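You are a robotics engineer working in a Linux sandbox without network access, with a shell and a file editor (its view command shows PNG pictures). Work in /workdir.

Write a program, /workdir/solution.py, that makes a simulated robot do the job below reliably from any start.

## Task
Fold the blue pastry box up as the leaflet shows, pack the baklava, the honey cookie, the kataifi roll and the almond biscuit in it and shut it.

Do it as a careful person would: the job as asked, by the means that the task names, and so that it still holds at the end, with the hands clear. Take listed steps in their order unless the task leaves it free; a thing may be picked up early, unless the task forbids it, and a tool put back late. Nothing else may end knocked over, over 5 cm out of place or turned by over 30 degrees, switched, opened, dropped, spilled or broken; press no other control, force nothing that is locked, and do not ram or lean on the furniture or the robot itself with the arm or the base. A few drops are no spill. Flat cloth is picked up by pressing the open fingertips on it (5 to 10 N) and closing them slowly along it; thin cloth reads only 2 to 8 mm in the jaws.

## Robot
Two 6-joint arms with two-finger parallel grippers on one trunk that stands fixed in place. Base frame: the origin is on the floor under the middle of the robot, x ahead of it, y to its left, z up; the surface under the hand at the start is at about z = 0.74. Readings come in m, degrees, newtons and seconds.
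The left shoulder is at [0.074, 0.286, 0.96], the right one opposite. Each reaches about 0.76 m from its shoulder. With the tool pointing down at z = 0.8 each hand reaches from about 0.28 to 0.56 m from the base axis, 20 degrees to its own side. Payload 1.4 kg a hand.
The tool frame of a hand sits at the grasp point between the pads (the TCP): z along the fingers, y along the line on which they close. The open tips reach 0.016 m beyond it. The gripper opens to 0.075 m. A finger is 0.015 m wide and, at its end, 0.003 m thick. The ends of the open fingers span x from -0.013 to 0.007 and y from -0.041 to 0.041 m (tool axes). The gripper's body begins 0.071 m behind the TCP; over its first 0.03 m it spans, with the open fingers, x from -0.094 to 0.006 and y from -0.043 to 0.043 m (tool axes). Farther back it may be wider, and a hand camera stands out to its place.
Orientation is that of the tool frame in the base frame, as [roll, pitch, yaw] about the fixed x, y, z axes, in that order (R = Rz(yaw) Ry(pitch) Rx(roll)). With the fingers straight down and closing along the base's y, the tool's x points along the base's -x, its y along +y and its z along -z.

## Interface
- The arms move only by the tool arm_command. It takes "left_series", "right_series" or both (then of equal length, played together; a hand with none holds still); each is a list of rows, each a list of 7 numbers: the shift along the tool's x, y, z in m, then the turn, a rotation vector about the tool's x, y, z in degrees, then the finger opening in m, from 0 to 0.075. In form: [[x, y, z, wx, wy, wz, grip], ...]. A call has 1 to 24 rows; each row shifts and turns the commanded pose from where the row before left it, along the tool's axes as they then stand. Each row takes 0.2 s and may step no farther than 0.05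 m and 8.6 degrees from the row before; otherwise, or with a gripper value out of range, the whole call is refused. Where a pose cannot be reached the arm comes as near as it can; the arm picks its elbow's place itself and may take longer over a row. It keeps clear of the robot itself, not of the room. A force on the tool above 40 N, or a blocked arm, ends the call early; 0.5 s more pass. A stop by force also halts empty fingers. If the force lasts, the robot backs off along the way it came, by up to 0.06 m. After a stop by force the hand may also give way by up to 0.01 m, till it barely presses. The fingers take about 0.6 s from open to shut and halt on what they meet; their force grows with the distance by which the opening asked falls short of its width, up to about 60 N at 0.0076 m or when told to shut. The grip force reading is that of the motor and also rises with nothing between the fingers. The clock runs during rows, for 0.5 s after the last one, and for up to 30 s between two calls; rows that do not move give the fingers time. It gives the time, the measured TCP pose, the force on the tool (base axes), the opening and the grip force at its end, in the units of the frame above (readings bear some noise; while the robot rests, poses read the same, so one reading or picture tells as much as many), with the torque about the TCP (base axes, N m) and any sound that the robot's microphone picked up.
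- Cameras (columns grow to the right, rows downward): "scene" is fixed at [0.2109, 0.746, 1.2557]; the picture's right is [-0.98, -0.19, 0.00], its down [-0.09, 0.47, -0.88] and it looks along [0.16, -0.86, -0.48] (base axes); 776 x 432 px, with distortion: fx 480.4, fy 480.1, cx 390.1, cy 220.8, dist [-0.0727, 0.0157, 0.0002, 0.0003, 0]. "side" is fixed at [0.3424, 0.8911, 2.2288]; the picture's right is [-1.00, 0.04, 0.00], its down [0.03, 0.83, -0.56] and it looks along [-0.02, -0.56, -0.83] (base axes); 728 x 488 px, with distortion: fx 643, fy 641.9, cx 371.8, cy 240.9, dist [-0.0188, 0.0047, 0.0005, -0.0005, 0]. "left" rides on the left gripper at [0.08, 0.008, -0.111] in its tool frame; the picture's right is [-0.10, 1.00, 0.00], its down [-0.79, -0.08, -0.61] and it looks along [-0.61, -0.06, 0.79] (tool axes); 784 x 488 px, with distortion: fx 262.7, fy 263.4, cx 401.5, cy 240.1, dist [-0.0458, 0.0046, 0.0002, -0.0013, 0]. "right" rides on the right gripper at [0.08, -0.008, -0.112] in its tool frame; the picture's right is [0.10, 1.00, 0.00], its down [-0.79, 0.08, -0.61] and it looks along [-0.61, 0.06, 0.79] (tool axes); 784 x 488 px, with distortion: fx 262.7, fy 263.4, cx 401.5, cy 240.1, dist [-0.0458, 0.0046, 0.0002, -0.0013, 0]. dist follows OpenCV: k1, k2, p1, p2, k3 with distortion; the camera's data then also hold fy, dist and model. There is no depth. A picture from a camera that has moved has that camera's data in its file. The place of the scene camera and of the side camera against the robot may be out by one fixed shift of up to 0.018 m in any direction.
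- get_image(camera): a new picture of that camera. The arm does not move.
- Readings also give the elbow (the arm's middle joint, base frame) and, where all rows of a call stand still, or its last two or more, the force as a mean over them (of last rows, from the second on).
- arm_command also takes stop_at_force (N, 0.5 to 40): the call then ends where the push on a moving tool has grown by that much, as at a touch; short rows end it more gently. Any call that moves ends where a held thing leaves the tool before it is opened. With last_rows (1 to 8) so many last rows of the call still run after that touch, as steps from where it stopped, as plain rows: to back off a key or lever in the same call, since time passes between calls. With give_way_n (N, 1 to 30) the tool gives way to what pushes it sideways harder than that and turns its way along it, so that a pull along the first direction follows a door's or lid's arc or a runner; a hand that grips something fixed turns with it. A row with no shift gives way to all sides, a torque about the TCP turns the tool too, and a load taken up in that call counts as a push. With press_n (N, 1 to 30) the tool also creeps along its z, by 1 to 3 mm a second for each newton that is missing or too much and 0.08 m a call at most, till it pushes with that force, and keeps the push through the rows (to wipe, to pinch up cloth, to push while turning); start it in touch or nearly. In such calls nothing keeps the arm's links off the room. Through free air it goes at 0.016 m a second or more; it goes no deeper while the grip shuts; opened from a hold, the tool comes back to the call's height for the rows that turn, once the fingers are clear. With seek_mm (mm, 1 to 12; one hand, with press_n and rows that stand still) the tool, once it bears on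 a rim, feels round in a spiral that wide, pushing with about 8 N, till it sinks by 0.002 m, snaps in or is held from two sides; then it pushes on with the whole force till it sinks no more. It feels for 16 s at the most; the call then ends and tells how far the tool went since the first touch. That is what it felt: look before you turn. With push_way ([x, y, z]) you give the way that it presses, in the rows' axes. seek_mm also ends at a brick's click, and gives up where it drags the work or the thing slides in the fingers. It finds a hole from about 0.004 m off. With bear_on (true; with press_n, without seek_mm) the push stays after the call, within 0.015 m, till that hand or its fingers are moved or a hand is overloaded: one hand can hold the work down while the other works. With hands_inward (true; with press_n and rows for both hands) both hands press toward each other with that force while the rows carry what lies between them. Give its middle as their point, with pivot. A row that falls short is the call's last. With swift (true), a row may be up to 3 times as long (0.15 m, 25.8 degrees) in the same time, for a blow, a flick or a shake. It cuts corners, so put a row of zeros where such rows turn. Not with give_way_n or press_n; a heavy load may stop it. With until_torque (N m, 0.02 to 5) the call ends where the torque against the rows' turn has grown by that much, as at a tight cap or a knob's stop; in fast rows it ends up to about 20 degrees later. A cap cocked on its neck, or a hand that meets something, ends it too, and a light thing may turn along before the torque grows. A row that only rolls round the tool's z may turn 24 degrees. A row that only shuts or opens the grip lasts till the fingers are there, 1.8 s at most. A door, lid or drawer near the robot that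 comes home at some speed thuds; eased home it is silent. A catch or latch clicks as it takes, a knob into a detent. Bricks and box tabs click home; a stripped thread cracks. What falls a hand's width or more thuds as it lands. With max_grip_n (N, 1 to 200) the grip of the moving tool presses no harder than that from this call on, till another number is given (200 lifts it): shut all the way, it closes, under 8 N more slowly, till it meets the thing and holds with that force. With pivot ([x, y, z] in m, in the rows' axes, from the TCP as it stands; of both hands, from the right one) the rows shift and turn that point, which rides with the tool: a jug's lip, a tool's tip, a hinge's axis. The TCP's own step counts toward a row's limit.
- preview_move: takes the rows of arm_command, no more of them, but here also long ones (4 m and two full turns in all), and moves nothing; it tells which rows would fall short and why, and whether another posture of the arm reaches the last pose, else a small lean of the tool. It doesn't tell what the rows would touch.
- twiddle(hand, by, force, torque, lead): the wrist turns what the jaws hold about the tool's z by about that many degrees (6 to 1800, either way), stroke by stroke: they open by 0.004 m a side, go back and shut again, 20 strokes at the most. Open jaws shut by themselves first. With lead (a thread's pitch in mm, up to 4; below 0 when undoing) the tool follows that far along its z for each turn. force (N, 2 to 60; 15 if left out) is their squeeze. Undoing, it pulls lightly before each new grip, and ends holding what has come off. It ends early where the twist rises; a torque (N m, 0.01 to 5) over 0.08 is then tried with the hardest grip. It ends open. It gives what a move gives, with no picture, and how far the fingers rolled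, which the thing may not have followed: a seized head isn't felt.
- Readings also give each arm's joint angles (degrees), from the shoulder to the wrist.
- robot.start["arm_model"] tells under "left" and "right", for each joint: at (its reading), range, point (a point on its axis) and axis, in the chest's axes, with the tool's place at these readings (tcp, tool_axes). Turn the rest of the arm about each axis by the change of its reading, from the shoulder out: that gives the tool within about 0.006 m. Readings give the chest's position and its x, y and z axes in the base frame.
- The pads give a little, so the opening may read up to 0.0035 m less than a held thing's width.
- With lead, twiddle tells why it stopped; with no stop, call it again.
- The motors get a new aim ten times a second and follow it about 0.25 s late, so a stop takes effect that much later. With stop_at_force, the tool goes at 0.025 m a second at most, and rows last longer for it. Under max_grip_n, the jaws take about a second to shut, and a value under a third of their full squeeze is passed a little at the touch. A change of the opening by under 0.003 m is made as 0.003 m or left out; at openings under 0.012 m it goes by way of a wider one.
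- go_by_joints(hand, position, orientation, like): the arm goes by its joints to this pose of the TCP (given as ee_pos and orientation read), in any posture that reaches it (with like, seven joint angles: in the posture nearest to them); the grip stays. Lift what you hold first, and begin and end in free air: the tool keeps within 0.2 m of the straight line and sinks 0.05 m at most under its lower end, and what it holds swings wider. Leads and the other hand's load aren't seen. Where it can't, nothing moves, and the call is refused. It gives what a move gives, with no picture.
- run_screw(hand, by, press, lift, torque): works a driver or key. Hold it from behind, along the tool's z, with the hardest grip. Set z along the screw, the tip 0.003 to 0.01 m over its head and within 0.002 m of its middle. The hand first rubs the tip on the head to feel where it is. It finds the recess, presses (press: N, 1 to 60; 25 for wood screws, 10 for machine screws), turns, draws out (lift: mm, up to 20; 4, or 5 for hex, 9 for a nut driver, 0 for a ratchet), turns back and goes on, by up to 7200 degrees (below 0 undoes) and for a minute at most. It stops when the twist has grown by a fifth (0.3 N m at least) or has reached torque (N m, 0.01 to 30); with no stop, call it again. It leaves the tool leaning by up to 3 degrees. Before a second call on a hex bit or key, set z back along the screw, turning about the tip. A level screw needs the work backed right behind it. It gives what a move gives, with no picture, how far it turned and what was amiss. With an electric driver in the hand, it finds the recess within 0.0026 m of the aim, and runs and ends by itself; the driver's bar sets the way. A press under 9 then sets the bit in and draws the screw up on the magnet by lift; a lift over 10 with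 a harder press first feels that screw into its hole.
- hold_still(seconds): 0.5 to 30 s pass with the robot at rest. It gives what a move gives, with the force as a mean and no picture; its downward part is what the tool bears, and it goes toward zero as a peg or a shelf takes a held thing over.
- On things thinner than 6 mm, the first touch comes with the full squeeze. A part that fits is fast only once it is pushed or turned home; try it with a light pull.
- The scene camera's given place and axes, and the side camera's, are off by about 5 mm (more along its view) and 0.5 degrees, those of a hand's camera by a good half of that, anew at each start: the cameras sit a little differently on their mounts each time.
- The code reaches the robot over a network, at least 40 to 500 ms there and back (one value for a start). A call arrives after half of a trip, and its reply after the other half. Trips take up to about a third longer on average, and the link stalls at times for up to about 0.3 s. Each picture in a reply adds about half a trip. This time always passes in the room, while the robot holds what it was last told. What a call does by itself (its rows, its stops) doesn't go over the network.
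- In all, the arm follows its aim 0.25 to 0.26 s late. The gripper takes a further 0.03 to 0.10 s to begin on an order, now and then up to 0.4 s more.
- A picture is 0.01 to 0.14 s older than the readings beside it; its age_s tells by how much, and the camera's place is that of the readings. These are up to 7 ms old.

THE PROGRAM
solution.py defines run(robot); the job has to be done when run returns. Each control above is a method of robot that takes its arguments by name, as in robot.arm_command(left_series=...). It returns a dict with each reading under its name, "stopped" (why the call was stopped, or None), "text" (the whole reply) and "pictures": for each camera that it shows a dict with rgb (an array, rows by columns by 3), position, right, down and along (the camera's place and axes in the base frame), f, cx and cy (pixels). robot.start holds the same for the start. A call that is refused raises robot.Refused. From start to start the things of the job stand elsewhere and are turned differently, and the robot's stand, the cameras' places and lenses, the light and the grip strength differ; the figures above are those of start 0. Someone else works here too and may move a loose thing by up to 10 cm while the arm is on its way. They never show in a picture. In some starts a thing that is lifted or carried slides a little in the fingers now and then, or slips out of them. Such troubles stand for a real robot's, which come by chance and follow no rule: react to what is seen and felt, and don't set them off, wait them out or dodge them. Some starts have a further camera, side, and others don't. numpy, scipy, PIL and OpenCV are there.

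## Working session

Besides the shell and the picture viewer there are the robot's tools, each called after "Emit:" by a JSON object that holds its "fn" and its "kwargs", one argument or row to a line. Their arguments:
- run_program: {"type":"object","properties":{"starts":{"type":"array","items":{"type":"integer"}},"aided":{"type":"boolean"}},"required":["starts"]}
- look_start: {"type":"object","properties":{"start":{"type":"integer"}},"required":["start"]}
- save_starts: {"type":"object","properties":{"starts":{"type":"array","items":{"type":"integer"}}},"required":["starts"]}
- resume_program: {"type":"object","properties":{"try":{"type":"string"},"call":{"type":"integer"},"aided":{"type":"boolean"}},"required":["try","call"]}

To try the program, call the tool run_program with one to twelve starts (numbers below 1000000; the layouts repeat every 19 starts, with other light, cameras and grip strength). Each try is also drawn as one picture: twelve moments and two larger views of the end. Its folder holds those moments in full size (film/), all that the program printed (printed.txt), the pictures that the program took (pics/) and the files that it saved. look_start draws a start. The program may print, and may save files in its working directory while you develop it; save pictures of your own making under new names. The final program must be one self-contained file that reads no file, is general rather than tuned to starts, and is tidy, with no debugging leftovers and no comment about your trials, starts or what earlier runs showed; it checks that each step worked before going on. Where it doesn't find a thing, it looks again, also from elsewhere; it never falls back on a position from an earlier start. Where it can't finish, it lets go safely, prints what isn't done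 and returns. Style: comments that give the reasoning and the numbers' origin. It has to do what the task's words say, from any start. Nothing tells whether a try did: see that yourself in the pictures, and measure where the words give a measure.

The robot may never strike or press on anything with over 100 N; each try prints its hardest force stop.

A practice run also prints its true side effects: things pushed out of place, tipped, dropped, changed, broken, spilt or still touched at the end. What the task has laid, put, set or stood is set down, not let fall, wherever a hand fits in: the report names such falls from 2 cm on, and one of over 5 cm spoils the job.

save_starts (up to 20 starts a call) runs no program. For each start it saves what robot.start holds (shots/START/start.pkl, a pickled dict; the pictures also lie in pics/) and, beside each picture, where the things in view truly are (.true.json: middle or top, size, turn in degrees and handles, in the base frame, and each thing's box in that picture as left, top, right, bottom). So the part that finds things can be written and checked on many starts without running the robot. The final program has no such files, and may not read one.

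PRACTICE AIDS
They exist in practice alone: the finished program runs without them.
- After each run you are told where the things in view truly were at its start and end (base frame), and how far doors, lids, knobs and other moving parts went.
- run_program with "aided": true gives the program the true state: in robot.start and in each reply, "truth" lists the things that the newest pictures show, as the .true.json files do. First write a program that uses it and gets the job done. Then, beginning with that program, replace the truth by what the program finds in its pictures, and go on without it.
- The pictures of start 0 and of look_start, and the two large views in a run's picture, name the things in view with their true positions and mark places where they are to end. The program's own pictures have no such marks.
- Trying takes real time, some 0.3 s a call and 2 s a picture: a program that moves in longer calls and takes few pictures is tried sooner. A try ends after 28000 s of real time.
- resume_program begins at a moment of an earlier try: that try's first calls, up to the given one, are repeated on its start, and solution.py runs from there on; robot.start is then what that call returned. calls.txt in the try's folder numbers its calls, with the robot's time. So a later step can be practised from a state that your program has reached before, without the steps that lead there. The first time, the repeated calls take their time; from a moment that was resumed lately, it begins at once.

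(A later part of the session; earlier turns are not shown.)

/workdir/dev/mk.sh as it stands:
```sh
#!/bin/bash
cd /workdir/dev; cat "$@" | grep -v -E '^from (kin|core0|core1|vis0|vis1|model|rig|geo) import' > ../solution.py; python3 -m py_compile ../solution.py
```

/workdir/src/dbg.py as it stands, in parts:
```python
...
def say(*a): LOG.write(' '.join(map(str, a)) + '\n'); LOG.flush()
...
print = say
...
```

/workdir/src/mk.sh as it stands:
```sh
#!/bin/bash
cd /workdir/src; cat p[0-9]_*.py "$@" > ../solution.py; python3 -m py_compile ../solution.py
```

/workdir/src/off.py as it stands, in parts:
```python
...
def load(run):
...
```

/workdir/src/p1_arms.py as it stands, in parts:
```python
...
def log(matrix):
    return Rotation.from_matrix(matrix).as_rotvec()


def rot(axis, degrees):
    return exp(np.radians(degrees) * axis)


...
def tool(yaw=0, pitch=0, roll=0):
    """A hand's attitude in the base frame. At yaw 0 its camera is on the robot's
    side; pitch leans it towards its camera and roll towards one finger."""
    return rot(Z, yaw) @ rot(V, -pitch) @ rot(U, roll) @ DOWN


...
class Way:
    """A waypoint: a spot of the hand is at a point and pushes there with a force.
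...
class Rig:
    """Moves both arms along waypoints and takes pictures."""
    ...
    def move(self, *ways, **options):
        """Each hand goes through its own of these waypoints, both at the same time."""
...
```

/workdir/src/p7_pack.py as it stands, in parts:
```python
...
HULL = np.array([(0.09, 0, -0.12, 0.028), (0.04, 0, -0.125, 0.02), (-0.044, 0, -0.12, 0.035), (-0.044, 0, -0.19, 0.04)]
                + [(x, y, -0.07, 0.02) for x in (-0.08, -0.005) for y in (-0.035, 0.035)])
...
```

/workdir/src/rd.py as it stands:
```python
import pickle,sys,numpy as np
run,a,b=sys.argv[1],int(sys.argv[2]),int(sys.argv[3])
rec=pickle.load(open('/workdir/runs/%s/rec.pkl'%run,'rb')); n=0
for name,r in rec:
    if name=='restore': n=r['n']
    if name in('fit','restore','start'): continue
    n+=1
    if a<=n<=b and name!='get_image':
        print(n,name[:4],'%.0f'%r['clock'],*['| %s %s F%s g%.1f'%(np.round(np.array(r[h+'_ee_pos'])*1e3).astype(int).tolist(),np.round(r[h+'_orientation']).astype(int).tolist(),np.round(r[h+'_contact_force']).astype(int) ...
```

```bash
cd /workdir/src && cat > tr.py <<'E'
"""tr.py run a b part...  true angles (and the box's height) as they change"""
import pickle,sys
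run,a,b=sys.argv[1],int(sys.argv[2]),int(sys.argv[3]); n=0; last=None; T={}; out=[]
for name,r in pickle.load(open('/workdir/runs/%s/rec.pkl'%run,'rb')):
    if name=='restore': n=r['n']
    if name in('fit','restore','start'): continue
    n+=1
    if name!='get_image': continue
    for t in r.get('truth') or []: T[t['name']]=t
    s='/'.join('%.0f'%T['blue pastry box '+k]['now'] if 'blue pastry box '+k in T else '-' for k in sys.argv[4:])+('^' if T['blue pastry box']['centre'][2]>0.746 else '')
    if a<=n<=b and s!=last: out.append('%d:%s'%(n,s)); last=s
print(run,*out)
E
for r in 087_start18 087_start3 087_start2 087_start1 087_start0 084_start6; do python3 tr.py $r 60 280 "back wall" "front wall"; done; cd ../runs; sed -n 5,30p 087_start1/log.txt | cut -c1-150;  sed -n 10,30p 087_start0/log.txt | cut -c1-150
```

```text
087_start18 62:22/0 68:34/0 74:39/0 90:36/24 93:36/121 110:36/91 116:36/80 128:36/80^ 131:36/91^ 136:32/91 143:32/73 155:32/73^ 158:32/91^ 162:32/92^ 172:32/73 196:32/78 229:35/78 249:91/78 260:91/80^
087_start3 62:0/0 71:22/0 77:33/0 83:40/0 108:36/25 111:36/118 128:36/90 135:36/79 147:36/79^ 150:36/91^ 155:32/91 175:33/91 181:33/73 193:33/73^ 196:33/91^ 210:33/90 220:33/89 257:35/78 277:90/78
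087_start2 60:-0/0 73:0/0 82:22/0 88:34/0 94:40/0 111:35/22 114:36/123 140:36/89 146:36/76 158:36/76^ 161:36/89^ 167:36/89 175:32/89 194:34/89 201:34/72
087_start1 63:0/0 72:22/0 78:34/0 84:39/0 158:37/24 161:37/120 188:37/89 194:37/76 206:37/76^ 216:37/76 255:36/87 261:36/72 273:36/72^
087_start0 62:23/0 68:34/0 74:39/0
084_start6 60:-0/0 82:0/0 91:22/0 97:34/0 103:39/0 129:36/26 132:36/112 158:36/85 164:36/68 181:30/60 187:30/69 198:30/69^ 205:32/86 225:90/86 243:90/87 271:90/89
KEEP 0 50 t=50
# raise the back wall
 slid 1 to [310, 0] 10.0 goal [310, 0, 10]
 look4 59 m807/11 at [305, 9] 7.5 err [1, 0] -0.3  
 look2 64 m231/7 at [305, 9] 7.5 err [1, 0] -0.3  
 look2 73 m202/9 at [305, 10] 7.4 err [1, 1] -0.0  ba22/22 rbe31/48
 look2 79 m203/10 at [305, 10] 7.4 err [1, 1] -0.1  ba35/34 rbe30/46
 look2 85 m190/11 at [305, 10] 7.4 err [1, 1] -0.1  rbe30/50
 look4 94 m724/14 at [303, 8] 7.6 err [1, 0] -0.3  
KEEP 1 94 t=117
# raise the front wall
 slid 8 to [380, 0] 5.0 goal [380, 0, 5]
 look4 104 m747/17 at [365, 4] 6.0 err [2, -1] -0.2  
 slid 2 to [380, 0] 5.0 goal [380, 0, 5]
 look4 113 m731/16 at [370, 4] 5.8 err [1, 0] -0.2  
 slid 1 to [380, 0] 5.0 goal [380, 0, 5]
 look4 122 m725/16 at [373, 3] 5.7 err [1, 0] -0.3  
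 slid 1 to [380, 0] 5.0 goal [380, 0, 5]
 look4 131 m721/15 at [375, 2] 5.6 err [2, -1] -0.2  
 slid 1 to [380, 0] 5.0 goal [380, 0, 5]
 look4 140 m719/16 at [375, 2] 5.6 err [2, -1] -0.2  
Trouble: an arm fell short
 look4 151 m704/18 at [378, 4] 4.8 err [1, 0] -0.3  
 look2 159 m234/18 at [378, 3] 4.8 err [1, -1] -0.4  fr25/24
 look2 162 m256/26 at [379, 3] 5.2 err [1, 0] -0.8  fr121/120
 look4 174 m757/19 at [380, 3] 5.5 err [1, 0] -0.5  fr89 rfe-3/-17 lfe-1/-17
 look2 75 m194/10 at [292, -43] 13.7 err [-1, 1] 0.1  rbe30/48
 look4 84 m663/16 at [290, -44] 13.9 err [-1, 1] 0.3  
KEEP 1 84 t=104
# raise the front wall
 slid 6 to [350, -10] 30.0 goal [350, -10, 30]
 look4 94 m685/14 at [339, -17] 27.1 err [0, 0] 0.2  
 slid 1 to [350, -10] 30.0 goal [350, -10, 30]
 look4 103 m683/13 at [341, -16] 27.5 err [0, 0] 0.1  
Trouble: an arm fell short
 look4 115 m704/13 at [344, -13] 26.9 err [0, 0] 0.2  
 slid 1 to [350, -10] 30.0 goal [350, -10, 30]
 look4 124 m688/13 at [345, -13] 27.2 err [0, 0] -0.0  
 slid 1 to [350, -10] 30.0 goal [350, -10, 30]
 look4 133 m694/12 at [346, -13] 27.7 err [0, 0] -0.0  
Trouble: an arm fell short
 look4 145 m705/14 at [348, -10] 26.9 err [0, 0] 0.2  
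 slid 1 to [350, -10] 30.0 goal [350, -10, 30]
 look4 154 m698/13 at [348, -11] 27.9 err [0, 0] 0.1  
Trouble: an arm fell short
 look4 166 m701/13 at [350, -9] 27.3 err [0, 1] -0.1  
 slid 1 to [350, -10] 30.0 goal [350, -10, 30]
```

```bash
cd /workdir/src && python3 rd.py 087_start1 141 144; python3 rd.py 087_start0 104 107; python3 rd.py 087_start4 60 64; python3 rd.py 087_start1 211 300 | grep reach; python3 rd.py 087_start1 400 447 | grep -B1 reach; sed -n 31,80p ../runs/087_start1/log.txt | cut -c1-150
```

```text
141 arm_ 199 | [287, -59, 820] [-130, 26, -62] F[0, 0, 1] g75.0 | [453, 50, 789] [176, 40, 101] F[-3, 1, 1] g0.0 right hand out of reach, approached as far as the arm can: row 19 (row 19: the arm would meet the robot's body; short by 0.007 m and 3.0 degrees)
142 arm_ 201 | [287, -59, 819] [-130, 25, -62] F[0, 1, 1] g75.0 | [455, 50, 790] [176, 41, 100] F[0, -1, 1] g20.0
143 arm_ 202 | [288, -61, 878] [-130, 25, -61] F[0, 0, -2] g75.0 | [454, 54, 871] [176, 41, 101] F[-1, 0, -2] g20.0
144 go_b 203 | [289, -59, 883] [-129, 25, -61] F[1, 0, -2] g75.0 | [454, 54, 871] [176, 41, 101] F[0, -1, -1] g20.0
104 arm_ 143 | [313, -116, 838] [-142, 26, -45] F[3, 0, 0] g75.0 | [396, 61, 785] [173, 39, 118] F[-2, 1, 1] g0.0
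105 arm_ 144 | [292, -104, 822] [-132, 24, -36] F[1, -1, 3] g75.0 | [396, 61, 785] [173, 39, 118] F[-2, 0, 1] g0.0 right hand out of reach, approached as far as the arm can: row 2 (row 2: the arm would meet the robot's body; short by 0.012 m and 5.0 degrees)
106 arm_ 145 | [292, -104, 822] [-132, 24, -36] F[0, 0, 1] g75.0 | [398, 60, 786] [172, 39, 117] F[-2, 0, 1] g20.4
107 arm_ 146 | [290, -104, 879] [-132, 24, -36] F[0, 1, -2] g75.0 | [399, 60, 872] [172, 39, 117] F[-1, 0, -3] g20.4
60 arm_ 67 | [364, -138, 875] [162, 33, -103] F[-3, -1, 0] g74.6 | [234, 1, 775] [-180, 41, 110] F[-1, 1, 11] g0.0 left hand out of reach, approached as far as the arm can: row 12 (row 12: the arm would meet the robot's body; short by 0.005 m and 1.0 degrees)
61 arm_ 68 | [364, -138, 875] [161, 33, -103] F[-3, -1, 0] g74.6 | [234, 2, 775] [-180, 41, 110] F[1, 0, 9] g20.2
62 arm_ 69 | [364, -138, 875] [161, 33, -103] F[-1, 0, 0] g74.6 | [226, 20, 859] [-178, 33, 111] F[0, 0, -2] g20.2
63 go_b 70 | [365, -137, 874] [161, 33, -103] F[1, -1, 0] g74.6 | [226, 20, 859] [-178, 33, 111] F[1, 0, -1] g20.2
64 go_b 71 | [365, -137, 874] [161, 33, -103] F[1, 0, 0] g74.6 | [238, 0, 891] [180, 41, 109] F[0, 0, 0] g20.2
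232 arm_ 356 | [363, -121, 756] [-179, 33, -82] F[2, 1, 17] g0.0 | [247, 39, 813] [-170, 27, 150] F[1, 0, 2] g0.0 left hand out of reach, approached as far as the arm can: row 8 (row 8: the arm would meet the robot's body; short by 0.014 m and 0.0 degrees)
412 arm_ 626 | [350, -208, 934] [-178, 5, -180] F[4, 0, 2] g75.0 | [350, 173, 936] [-177, 4, -175] F[5, -1, 1] g74.9
415 arm_ 631 | [365, -93, 761] [-176, 33, -178] F[-2, 0, 23] g64.7 | [349, 173, 936] [-177, 4, -175] F[2, 0, -1] g74.9 right hand out of reach, approached as far as the arm can: row 12 (row 12: the arm would meet the robot's body; short by 0.004 m and 1.0 degrees)
--
423 arm_ 639 | [356, -209, 937] [-179, 7, 179] F[4, 1, 0] g74.0 | [353, 172, 937] [-178, 4, -176] F[-2, 1, -1] g74.9
426 arm_ 643 | [354, -114, 764] [-177, 36, -176] F[-2, -1, 16] g64.5 | [352, 172, 937] [-178, 4, -176] F[1, 0, 0] g74.9 right hand out of reach, approached as far as the arm can: row 11 (row 11: the arm would meet the robot's body; short by 0.01 m and 2.0 degrees)
--
434 arm_ 652 | [327, -232, 936] [-179, 7, 179] F[2, 0, 1] g73.7 | [324, 146, 939] [-178, 4, -176] F[0, 0, 0] g74.9
437 arm_ 656 | [340, -126, 765] [-177, 36, -174] F[-3, -1, 12] g64.6 | [323, 147, 939] [-178, 4, -176] F[2, 0, 0] g74.9 right hand out of reach, approached as far as the arm can: row 10 (row 10: the arm would meet the robot's body; short by 0.012 m and 2.0 degrees)
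KEEP 2 174 t=246
# fold in the right ears
 slid 5 to [380, -50] 0.0 goal [380, -50, 0]
 look4 184 m698/23 at [381, -33] 1.4 err [1, 0] -0.1  rfe-1/-17 lfe-1/-17
 look2 189 m252/14 at [379, -32] 1.2 err [-1, 1] -0.3  rfe-1/-17 lfe-10/-17
 look2 195 m202/8 at [381, -32] 1.3 err [0, 1] -0.2  fr89/76 rfe95 lfe-8/-16
 look4 210 m644/24 at [383, -33] 1.7 err [2, 0] -0.2  ba22 rbe100/100
KEEP 3 210 t=313
# fold in the left ears
 slid 5 to [350, -80] 10.0 goal [350, -80, 10]
 look4 220 m762/16 at [356, -63] 8.0 err [0, 0] -0.2  ba33
 slid 2 to [350, -80] 10.0 goal [350, -80, 10]
 look4 229 m769/16 at [354, -74] 8.9 err [1, 0] -0.4  
Trouble: an arm fell short
 look4 242 m873/18 at [349, -74] 7.1 err [1, 0] -0.2  
 slid 3 to [370, -40] 0.0 goal [370, -40, 0]
 look4 251 m785/17 at [366, -50] 2.3 err [0, 0] -0.1  
 look2 256 m254/14 at [364, -49] 2.6 err [-1, 1] 0.2  
 look2 262 m203/13 at [364, -50] 2.2 err [-1, 0] -0.2  fr86/72 lfe95
 NOFIT4 277 m664/42 at [364, -50] 2.2 err [-5, -1] -0.7  lbe95/100
 look4 277 m901/22 at [367, -49] 2.5 err [-2, -1] -0.4  fr99
KEEP 4 277 t=430
# lock the right end
 slid 1 to [360, -40] 0.0 goal [360, -40, 0]
 look4 286 m866/17 at [361, -43] 0.6 err [0, 0] -0.4  fr91
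 look2 290 m233/18 at [361, -43] 0.6 err [0, 0] -0.3  
 look2 300 m205/7 at [361, -42] 0.5 err [0, 1] -0.4  ba91 rbe100/90 lbe98/91
 look2 310 m217/13 at [362, -42] 0.4 err [2, 1] 0.1  ro-6 rt6 ri7/-0 lbe97/91
 look2 313 m220/8 at [361, -42] 0.1 err [1, 1] -0.3  
 look2 323 m222/13 at [362, -42] 0.3 err [1, 1] -0.3  ri7/-0
 look2 326 m221/7 at [361, -43] 0.1 err [0, 0] -0.3  
 look2 336 m227/13 at [362, -42] 0.2 err [1, 0] -0.4  
 look4 344 m805/13 at [361, -44] -0.0 err [1, 0] -0.2  ba45 ri-3/-0 rbe98/90
 slid 4 to [390, 0] 0.0 goal [390, 0, 0]
 look4 353 m820/14 at [385, -12] -0.0 err [1, 0] -0.2  
 look2 357 m236/13 at [386, -12] 0.2 err [2, 0] -0.0  
 look2 364 m221/7 at [385, -11] -0.3 err [1, 0] -0.3  ba90
 look2 374 m264/12 at [385, -11] -0.2 err [1, 1] -0.2  ro47 rt11/18 ri11/1
   379 ['heard: click, click']
 look4 388 m844/6 at [384, -14] -0.3 err [0, 0] -0.2  ro90/90 rt90/90 ri90/91 rfe96/90
KEEP 5 388 t=594
# lock the left end
 look2 392 m181/3 at [383, -15] -0.3 err [-1, -1] -0.4  rfe96/90
 look2 402 m266/8 at [380, -13] -0.2 err [-4, 1] -0.2  rfe96/90 lo49 lt6/20 li16/3
  STOP 406 stopped in row 2 (right hand): the force on the tool passed its limit at 40 N (the readings are from after the
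Trouble: a move was stopped
 look4 414 m797/12 at [385, -15] -0.2 err [1, 0] -0.3  rfe96/90 lo103/90 lt7/81 li21/98
Trouble: an arm fell short
 look4 425 m819/2 at [355, -39] 4.2 err [1, 0] -0.2  rfe96/90 lo105/90 lt7/82 li13
Trouble: an arm fell short
```

```bash
cd /workdir/src && python3 rd.py 087_start1 389 407 | cut -c1-130; python3 rd.py 087_start2 203 210 | cut -c1-130; grep -h " cal 26\| cal 2[0-9]" ../runs/08[4-7]*/log.txt; python3 - <<'E'
import pickle
for run,n in(('087_start1',406),('087_start2',210),('087_start18',199)):
    rec=[r for r in pickle.load(open('/workdir/runs/%s/rec.pkl'%run,'rb')) if r[0]!='fit']
    print(rec[n][1]['stopped'][:400])
E
```

```text
389 arm_ 598 | [373, -91, 761] [-177, 35, -179] F[0, 0, 20] g64.4 | [354, 175, 938] [-178, 4, -175] F[2, 0, 0] g75.0
390 arm_ 600 | [373, -92, 761] [-177, 35, -179] F[-1, 1, 20] g64.4 | [382, 166, 790] [-172, 7, -176] F[1, 1, 2] g40.3
393 arm_ 601 | [373, -92, 761] [-177, 35, -179] F[0, 0, 19] g64.4 | [380, 168, 758] [-172, 7, -176] F[-1, -1, 7] g40.2
394 arm_ 604 | [373, -92, 761] [-177, 35, -179] F[0, 0, 22] g64.2 | [378, 166, 783] [-157, 11, -176] F[3, 4, 1] g40.6
395 arm_ 605 | [374, -92, 761] [-177, 35, -179] F[0, 0, 22] g64.2 | [375, 171, 774] [-149, 15, -176] F[-1, 5, 2] g40.7
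396 arm_ 607 | [374, -92, 761] [-177, 35, -179] F[-1, 0, 22] g64.2 | [371, 134, 835] [-146, 26, -176] F[0, 2, -2] g40.3
397 arm_ 609 | [374, -92, 761] [-177, 35, -179] F[-1, 0, 20] g64.4 | [369, 41, 841] [-146, 27, -176] F[0, 2, 2] g40.3
398 hold 610 | [374, -92, 761] [-177, 35, -179] F[0, -2, 20] g64.2 | [369, 41, 840] [-146, 27, -176] F[0, 1, 2] g40.3
399 arm_ 611 | [374, -92, 761] [-177, 35, -179] F[0, 0, 21] g64.2 | [372, 131, 836] [-146, 25, -176] F[0, -1, 2] g40.3
400 arm_ 613 | [374, -92, 761] [-177, 35, -179] F[0, 0, 21] g64.2 | [383, 180, 856] [-138, 23, -157] F[-1, 0, 2] g9.6
403 arm_ 614 | [374, -92, 761] [-177, 35, -179] F[0, -1, 20] g64.4 | [377, 166, 819] [-134, 22, -155] F[1, 1, 2] g9.6
404 arm_ 616 | [374, -92, 761] [-177, 35, -179] F[0, 0, 20] g64.2 | [375, 82, 804] [-139, 23, -157] F[-2, 3, 2] g51.6
405 arm_ 619 | [374, -92, 761] [-177, 35, -179] F[-2, 0, 21] g64.4 | [377, 70, 771] [-175, 32, -174] F[0, -1, 2] g20.7
406 arm_ 619 | [381, -89, 767] [-178, 37, 179] F[0, -1, 8] g64.4 | [377, 74, 772] [-176, 32, -174] F[-2, 2, -1] g6.2
407 arm_ 621 | [381, -89, 767] [-178, 37, 180] F[0, -1, 1] g64.4 | [377, 73, 772] [-175, 32, -174] F[-1, 1, 0] g19.9
203 arm_ 348 | [396, -38, 759] [-176, 37, -81] F[1, 1, 17] g0.0 | [466, 130, 767] [-151, 20, -176] F[-6, 2, 0] g40.0
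204 arm_ 351 | [396, -38, 759] [-176, 37, -81] F[2, 1, 16] g0.0 | [452, 47, 776] [-166, 22, -176] F[-4, 2, 1] g40.0
205 hold 356 | [396, -38, 759] [-176, 37, -81] F[0, 0, 16] g0.0 | [453, 47, 776] [-166, 22, -175] F[-4, 2, 1] g40.0
206 arm_ 358 | [396, -38, 759] [-176, 37, -81] F[0, 0, 16] g0.0 | [431, 104, 849] [-154, 20, -176] F[0, 0, -2] g40.0
207 arm_ 363 | [395, -38, 759] [-176, 37, -81] F[0, 1, 16] g0.0 | [332, 59, 798] [160, 30, 94] F[-2, 1, 1] g0.0
208 hold 364 | [395, -38, 759] [-176, 37, -81] F[0, 1, 18] g0.0 | [332, 59, 798] [160, 30, 94] F[-2, 1, 0] g0.0
209 arm_ 366 | [395, -38, 759] [-176, 37, -81] F[0, 0, 16] g0.0 | [316, 57, 846] [159, 30, 94] F[2, -1, -1] g0.0
210 arm_ 367 | [399, -35, 764] [-175, 38, -80] F[-1, 0, 1] g9.9 | [316, 57, 847] [159, 30, 94] F[0, 0, 0] g13.0
 cal 26 [399, -10, 739] -1.8 ([10, -8, -1], np.float64(-0.9))
 cal 26 [252, 2, 742] 21.7 ([-6, 6, 2], np.float64(1.6))
 cal 24 [335, 2, 741] -4.7 ([-6, 0, 1], np.float64(0.2))
 cal 26 [292, -43, 742] 13.4 ([-6, -1, 2], np.float64(-0.4))
 cal 26 [301, 15, 741] 6.2 ([-8, 4, 1], np.float64(0.2))
 cal 26 [399, -11, 739] -2.1 ([11, -8, -1], np.float64(-1.0))
 cal 26 [380, -6, 741] 6.4 ([-5, -2, 1], np.float64(-0.7))
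 cal 26 [387, 4, 741] -2.0 ([1, 6, 1], np.float64(0.9))
 cal 26 [253, 3, 742] 21.8 ([-5, 7, 2], np.float64(1.9))
stopped in row 2 (right hand): the force on the tool passed its limit at 40 N (the readings are from after the stop); the commanded pose is now the measured one
stopped in row 2 (right hand): the force on the tool passed its limit at 40 N (the readings are from after the stop); the commanded pose is now the measured one
stopped in row 9 (right hand): the force on the tool passed its limit at 40 N (the readings are from after the stop); the commanded pose is now the measured one
```

```bash
cd /workdir/src && sed -n 43,75p ../runs/087_start3/log.txt | cut -c1-150; python3 rd.py 087_start3 278 292 | cut -c1-130; echo; python3 rd.py 087_start1 298 308 | cut -c1-130; python3 rd.py 087_start1 362 372 | cut -c1-130
```

```text
 slid 2 to [390, 0] 0.0 goal [390, 0, 0]
 look4 254 m665/12 at [404, 2] -5.3 err [0, 1] 0.1  ri9/0
 look2 258 m261/25 at [404, 2] -5.1 err [0, 0] 0.3  fr120/78
 look2 268 m170/6 at [404, 1] -5.2 err [-1, 0] -0.0  ba88 ri7/0 lbe98/90
 look2 278 m249/8 at [404, 2] -5.2 err [-1, 0] 0.1  rt6/-0 ri-3/0 lbe97/90
 look2 281 m179/6 at [404, 2] -5.3 err [-1, 1] 0.0  rt6/-0 lbe97/90
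 look2 291 m247/7 at [405, 2] -5.3 err [-1, 0] -0.1  fr125/78 lbe96/90
 look2 294 m189/5 at [405, 2] -5.4 err [-1, 1] -0.1  
 look2 304 m256/7 at [405, 2] -5.3 err [-1, 0] -0.1  fr127/78
 look4 312 m689/11 at [405, -1] -5.4 err [-1, 1] -0.1  ba44 rt7/-0 ri-11/-0
 look2 316 m259/27 at [406, -2] -5.2 err [0, 0] 0.2  fr128/78
 look2 323 m183/6 at [405, -1] -5.5 err [-1, 1] -0.0  ba90 rt9/-0 ri-9/-0
 look2 333 m248/6 at [405, -2] -5.7 err [0, 0] 0.3  rt6/0 ri-3/0
 look2 336 m183/5 at [406, -1] -5.9 err [0, 0] -0.1  
 look2 346 m242/6 at [405, -1] -5.8 err [-1, 0] 0.2  rt6/-0
 look2 349 m182/5 at [406, -1] -5.9 err [-1, 1] 0.1  rt6/-0
 look2 359 m250/6 at [406, -1] -5.9 err [-1, 0] 0.2  fr127/78
 look4 367 m705/8 at [406, -2] -5.9 err [0, 1] 0.1  ba46
 look2 371 m255/28 at [407, -3] -5.6 err [0, 0] 0.3  fr128/78
 look2 378 m190/5 at [406, -3] -6.0 err [-1, 0] 0.0  ba88 rt6/-0
 look2 388 m249/6 at [406, -3] -6.0 err [-1, 0] 0.1  fr128/78
 look2 391 m186/5 at [406, -3] -6.1 err [-1, 0] -0.1  
 look2 401 m252/6 at [406, -3] -6.0 err [0, 0] -0.0  rt7/-0
 look2 404 m177/5 at [406, -2] -6.0 err [0, 0] -0.0  rt7/-0
 look2 414 m251/7 at [406, -3] -6.0 err [0, 0] 0.3  rt7/-0
 look4 422 m715/9 at [407, -4] -6.0 err [-1, 1] 0.2  ba46 ri-7/-0
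t call last):
  File "solution.py", line 1788, in run
    go(b,int(FROM[1]) if FROM else 0,LAST_STEP)
    ~~^^^^^^^^^^^^^^^^^^^^^^^^^^^^^^^^^^^^^^^^^
  File "solution.py", line 1781, in go
    if first<=i<=last: keep(b,str(i)); say('#',name); b.attempt(action,loose,done)
                                                      ~~~~~~~~~^^^^^^^^^^^^^^^^^^^
279 arm_ 471 | [375, -195, 785] [177, 6, 174] F[-1, -1, 2] g40.3 | [413, 87, 759] [-176, 41, 177] F[-1, 0, 16] g1.0
282 arm_ 473 | [372, -194, 756] [177, 6, 174] F[2, 1, 8] g40.3 | [413, 87, 759] [-176, 41, 177] F[-1, -1, 14] g1.0
283 arm_ 476 | [370, -188, 776] [161, 11, 174] F[4, -2, 0] g40.6 | [413, 87, 759] [-176, 41, 177] F[-1, 0, 15] g1.0
284 arm_ 478 | [370, -175, 773] [148, 15, 174] F[0, -2, 1] g40.3 | [413, 87, 759] [-176, 41, 177] F[-1, 0, 16] g1.0
285 arm_ 479 | [372, -152, 824] [150, 26, 174] F[0, -1, -2] g40.3 | [413, 87, 759] [-176, 41, 177] F[-1, -1, 16] g1.0
286 arm_ 481 | [378, -69, 824] [152, 27, 174] F[-1, -1, 1] g40.3 | [413, 87, 759] [-176, 41, 177] F[-1, 0, 16] g1.0
287 hold 483 | [378, -69, 824] [152, 27, 174] F[0, 0, 1] g40.3 | [413, 87, 759] [-176, 41, 177] F[-1, 0, 16] g1.0
288 arm_ 484 | [372, -156, 824] [151, 26, 174] F[1, 1, 2] g40.3 | [413, 87, 759] [-176, 41, 177] F[-1, 0, 15] g1.0
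289 arm_ 486 | [375, -202, 841] [142, 24, 153] F[0, 1, 3] g10.6 | [413, 87, 759] [-176, 41, 177] F[-3, 1, 16] g1.0
292 arm_ 488 | [373, -195, 786] [177, 6, 174] F[2, 0, 1] g39.6 | [413, 87, 759] [-176, 41, 177] F[-1, 0, 15] g1.0

298 arm_ 474 | [361, -233, 787] [177, 10, -180] F[0, 0, 3] g40.0 | [366, 47, 756] [-175, 38, -173] F[-2, 0, 14] g1.0
301 arm_ 475 | [359, -233, 758] [177, 10, -180] F[0, -1, 7] g40.0 | [366, 47, 755] [-175, 38, -173] F[-2, 0, 14] g1.0
302 arm_ 478 | [355, -232, 779] [161, 14, -180] F[0, -5, -1] g40.4 | [366, 48, 756] [-175, 38, -173] F[0, 0, 15] g1.0
303 arm_ 480 | [350, -220, 776] [149, 18, 180] F[1, 0, -1] g40.0 | [366, 48, 756] [-175, 38, -173] F[-2, 0, 14] g1.0
304 arm_ 481 | [353, -194, 835] [150, 30, 179] F[3, -1, 0] g40.0 | [366, 48, 755] [-175, 38, -173] F[-1, 1, 15] g1.0
305 arm_ 483 | [347, -104, 836] [150, 31, 179] F[0, 0, 1] g40.0 | [366, 48, 755] [-175, 38, -173] F[-2, 0, 15] g1.0
306 hold 485 | [346, -104, 836] [150, 31, 179] F[1, 0, 2] g40.0 | [366, 48, 755] [-175, 38, -173] F[-2, 0, 15] g1.0
307 arm_ 486 | [351, -195, 830] [151, 29, 180] F[-2, 0, 0] g40.0 | [366, 48, 755] [-175, 38, -173] F[-1, 1, 16] g1.0
308 arm_ 488 | [359, -246, 849] [141, 28, 159] F[-2, 1, 0] g9.6 | [366, 48, 755] [-175, 38, -173] F[-1, 1, 15] g1.0
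362 arm_ 562 | [384, -201, 790] [176, 10, 180] F[1, 1, 1] g39.9 | [391, 79, 755] [-175, 38, -174] F[-1, 0, 14] g1.0
365 arm_ 563 | [381, -202, 758] [176, 10, 179] F[0, 0, 7] g39.8 | [391, 79, 755] [-175, 38, -174] F[-1, 0, 13] g1.0
366 arm_ 566 | [378, -200, 781] [161, 14, 179] F[0, -4, 0] g40.2 | [391, 79, 755] [-175, 38, -174] F[-1, 0, 14] g1.0
367 arm_ 568 | [376, -204, 772] [153, 19, 178] F[0, -6, 2] g40.2 | [391, 79, 755] [-175, 38, -174] F[-1, 1, 15] g1.0
368 arm_ 569 | [375, -168, 832] [151, 30, 178] F[2, -3, 0] g40.0 | [391, 79, 755] [-175, 38, -174] F[-1, 0, 14] g1.0
369 arm_ 571 | [372, -73, 841] [149, 32, 178] F[1, -1, 2] g39.8 | [391, 79, 755] [-175, 38, -174] F[1, 0, 15] g1.0
370 hold 573 | [372, -73, 841] [149, 32, 178] F[1, -1, 4] g39.9 | [391, 79, 755] [-175, 38, -174] F[-1, 0, 15] g1.0
371 arm_ 574 | [375, -166, 833] [151, 30, 179] F[-1, -1, 2] g39.9 | [391, 79, 755] [-175, 38, -174] F[-2, 1, 16] g1.0
372 arm_ 576 | [381, -214, 852] [141, 28, 158] F[0, 0, 2] g10.1 | [391, 79, 755] [-175, 38, -174] F[0, 1, 14] g1.0
```

```bash
cd /workdir/src && cat > x6.py <<'E'
def run(robot):
    rig=Rig(robot); a=rig.arms[1]; rng=np.random.default_rng(0); out=[]
    p0,R0=a.told; left=rig.arms[-1]
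    rig.move(Way(left,(0.35,0.4,0.95),tool(),0.05))
    for k in range(110):
        att=(rng.uniform(-35,140),rng.uniform(0,45),rng.uniform(-48,35)); R=rot(Z,att[0])@tool(0,0,att[2])@rot(V,-att[1]); y,z=rng.uniform(-0.25,0.06),rng.uniform(0.752,0.81); g=float(rng.choice([0,0.04,0.075]))
        hull=HULL[:,:3]@R.T; low=hull[:,2]+z-HULL[:,3]<0.86
        x0=0.152+(HULL[:,3]-hull[:,0])[low].max(initial=0.05)+0.06
        rows=[np.r_[R0.T@(np.array([x0+0.02,y,z])-p0),np.degrees(log(R0.T@R)),g].tolist()]+[np.r_[R.T@[-0.02,0,0],0,0,0,g].tolist()]+[np.r_[R.T@[-0.004,0,0],0,0,0,g].tolist()]*22
        r=robot.preview_move(right_series=rows); out.append((att,R,x0,y,z,g,r['text']))
    pickle.dump(out,open('pv.pkl','wb')); say(out[0][-1]); say(out[1][-1])
E
./mk.sh dbg.py x6.py
```

```text
(no output)
```

Emit:
{"fn": "run_program", "kwargs": {
  "starts": [0],
  "aided": true
}}

```text
start 0: the program ran to its end; ended at 10 s after 111 calls; force stops 0; side effects: none; picture: runs/088_start0/film.png
truly, at the start (base frame, m): blue pastry box middle [0.27, -0.106, 0.741], turned -91.0 degrees; baklava middle [0.339, 0.242, 0.759], turned -33.0 degrees; blue pastry box inside top [0.274, -0.107, 0.742], turned -91.0 degrees; honey cookie middle [0.385, 0.302, 0.759], turned -40.0 degrees; kataifi roll middle [0.322, -0.395, 0.76], turned 66.0 degrees; almond biscuit middle [0.25, -0.37, 0.76], turned 73.0 degrees; blue pastry box left wall top middle [0.273, 0.047, 0.741], turned to -0.0 degrees (shut 90.0, open 0.0); blue pastry box left outer wall middle [0.273, 0.019, 0.741], turned to -0.0 degrees (shut 90.0, open 0.0); blue pastry box left inner wall middle [0.274, 0.074, 0.741], turned to -0.0 degrees (shut 90.0, open 0.0); blue pastry box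 left front ear middle [0.196, 0.017, 0.741], turned to 0.0 degrees (shut 90.0, open 0.0); blue pastry box left back ear middle [0.35, 0.014, 0.741], turned to -0.0 degrees (shut 90.0, open 0.0); blue pastry box left lid wing middle [0.43, 0.001, 0.741], turned to -0.0 degrees (shut 90.0, open 0.0); blue pastry box front wall middle [0.192, -0.105, 0.741], turned to 0.0 degrees (shut 90.0, open 0.0); blue pastry box back wall middle [0.349, -0.108, 0.741], turned to -0.0 degrees (shut 90.0, open 0.0); blue pastry box right wall top middle [0.268, -0.26, 0.741], turned to -0.0 degrees (shut 90.0, open 0.0); blue pastry box right outer wall middle [0.268, -0.232, 0.741], turned to -0.0 degrees (shut 90.0, open 0.0)
truly, at the end (base frame, m): blue pastry box middle [0.27, -0.106, 0.741], turned -91.0 degrees; baklava middle [0.339, 0.242, 0.759], turned -33.0 degrees; blue pastry box inside top [0.274, -0.107, 0.742], turned -91.0 degrees; honey cookie middle [0.385, 0.302, 0.759], turned -40.0 degrees; kataifi roll middle [0.322, -0.395, 0.76], turned 66.0 degrees; almond biscuit middle [0.25, -0.37, 0.76], turned 73.0 degrees; hopper lid middle [0.34, 0.505, 0.754], turned 0.0 degrees; oblong sweet dish middle [0.362, 0.272, 0.745], turned -37.0 degrees; blue pastry box right wall top middle [0.268, -0.26, 0.741], turned to -0.0 degrees (shut 90.0, open 0.0); blue pastry box right outer wall middle [0.268, -0.232, 0.741], turned to -0.0 degrees (shut 90.0, open 0.0); white batter hopper middle [0.365, 0.59, 0.768], turned 0.0 degrees; blue pastry box right back ear middle [0.345, -0.229, 0.741], turned to -0.0 degrees (shut 90.0, open 0.0); blue pastry box right inner wall middle [0.267, -0.287, 0.741], turned to -0.0 degrees (shut 90.0, open 0.0); blue pastry box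 right front ear middle [0.191, -0.227, 0.741], turned to -0.0 degrees (shut 90.0, open 0.0); oblong sweet dish middle [0.286, -0.382, 0.746], turned 71.0 degrees; blue pastry box right lid wing middle [0.426, -0.22, 0.741], turned to -0.0 degrees (shut 90.0, open 0.0)
truly, parts that move: blue pastry box left wall top turns from 90 (shut) to 0 (open) degrees: -0 at the start, -0 to -0 on the way, -0 at the end; blue pastry box left outer wall turns from 90 (shut) to 0 (open) degrees: -0 at the start, -0 to -0 on the way, -0 at the end; blue pastry box left inner wall turns from 90 (shut) to 0 (open) degrees: -0 at the start, -0 to -0 on the way, -0 at the end; blue pastry box left front ear turns from 90 (shut) to 0 (open) degrees: 0 at the start, 0 to 0 on the way, 0 at the end; blue pastry box left back ear turns from 90 (shut) to 0 (open) degrees: -0 at the start, -0 to -0 on the way, -0 at the end; blue pastry box left lid wing turns from 90 (shut) to 0 (open) degrees: -0 at the start, -0 to -0 on the way, -0 at the end; blue pastry box front wall turns from 90 (shut) to 0 (open) degrees: 0 at the start, 0 to 0 on the way, 0 at the end; blue pastry box back wall turns from 90 (shut) to 0 (open) degrees: -0 at the start, -0 to -0 on the way, -0 at the end
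```

```bash
cd /workdir/src && cut -c1-700 ../runs/088*/log.txt
```

```text
right hand would fall short: row 14, 15, 16, 17, 18, 19, 20, 21, 22, 23, 24 (row 14: joint 3 at its end (1 is at the shoulder); short by 0.005 m and 0.0 degrees; no clear posture reaches the last pose from here; it does with the tool turned by [-13.0, 24.0, -12.0] degrees about the base axes)
right hand would fall short: row 15, 16, 17, 18, 19, 20, 21, 22, 23, 24 (row 15: the arm would meet the robot's body; short by 0.003 m and 0.0 degrees; no clear posture reaches the last pose from here)
```

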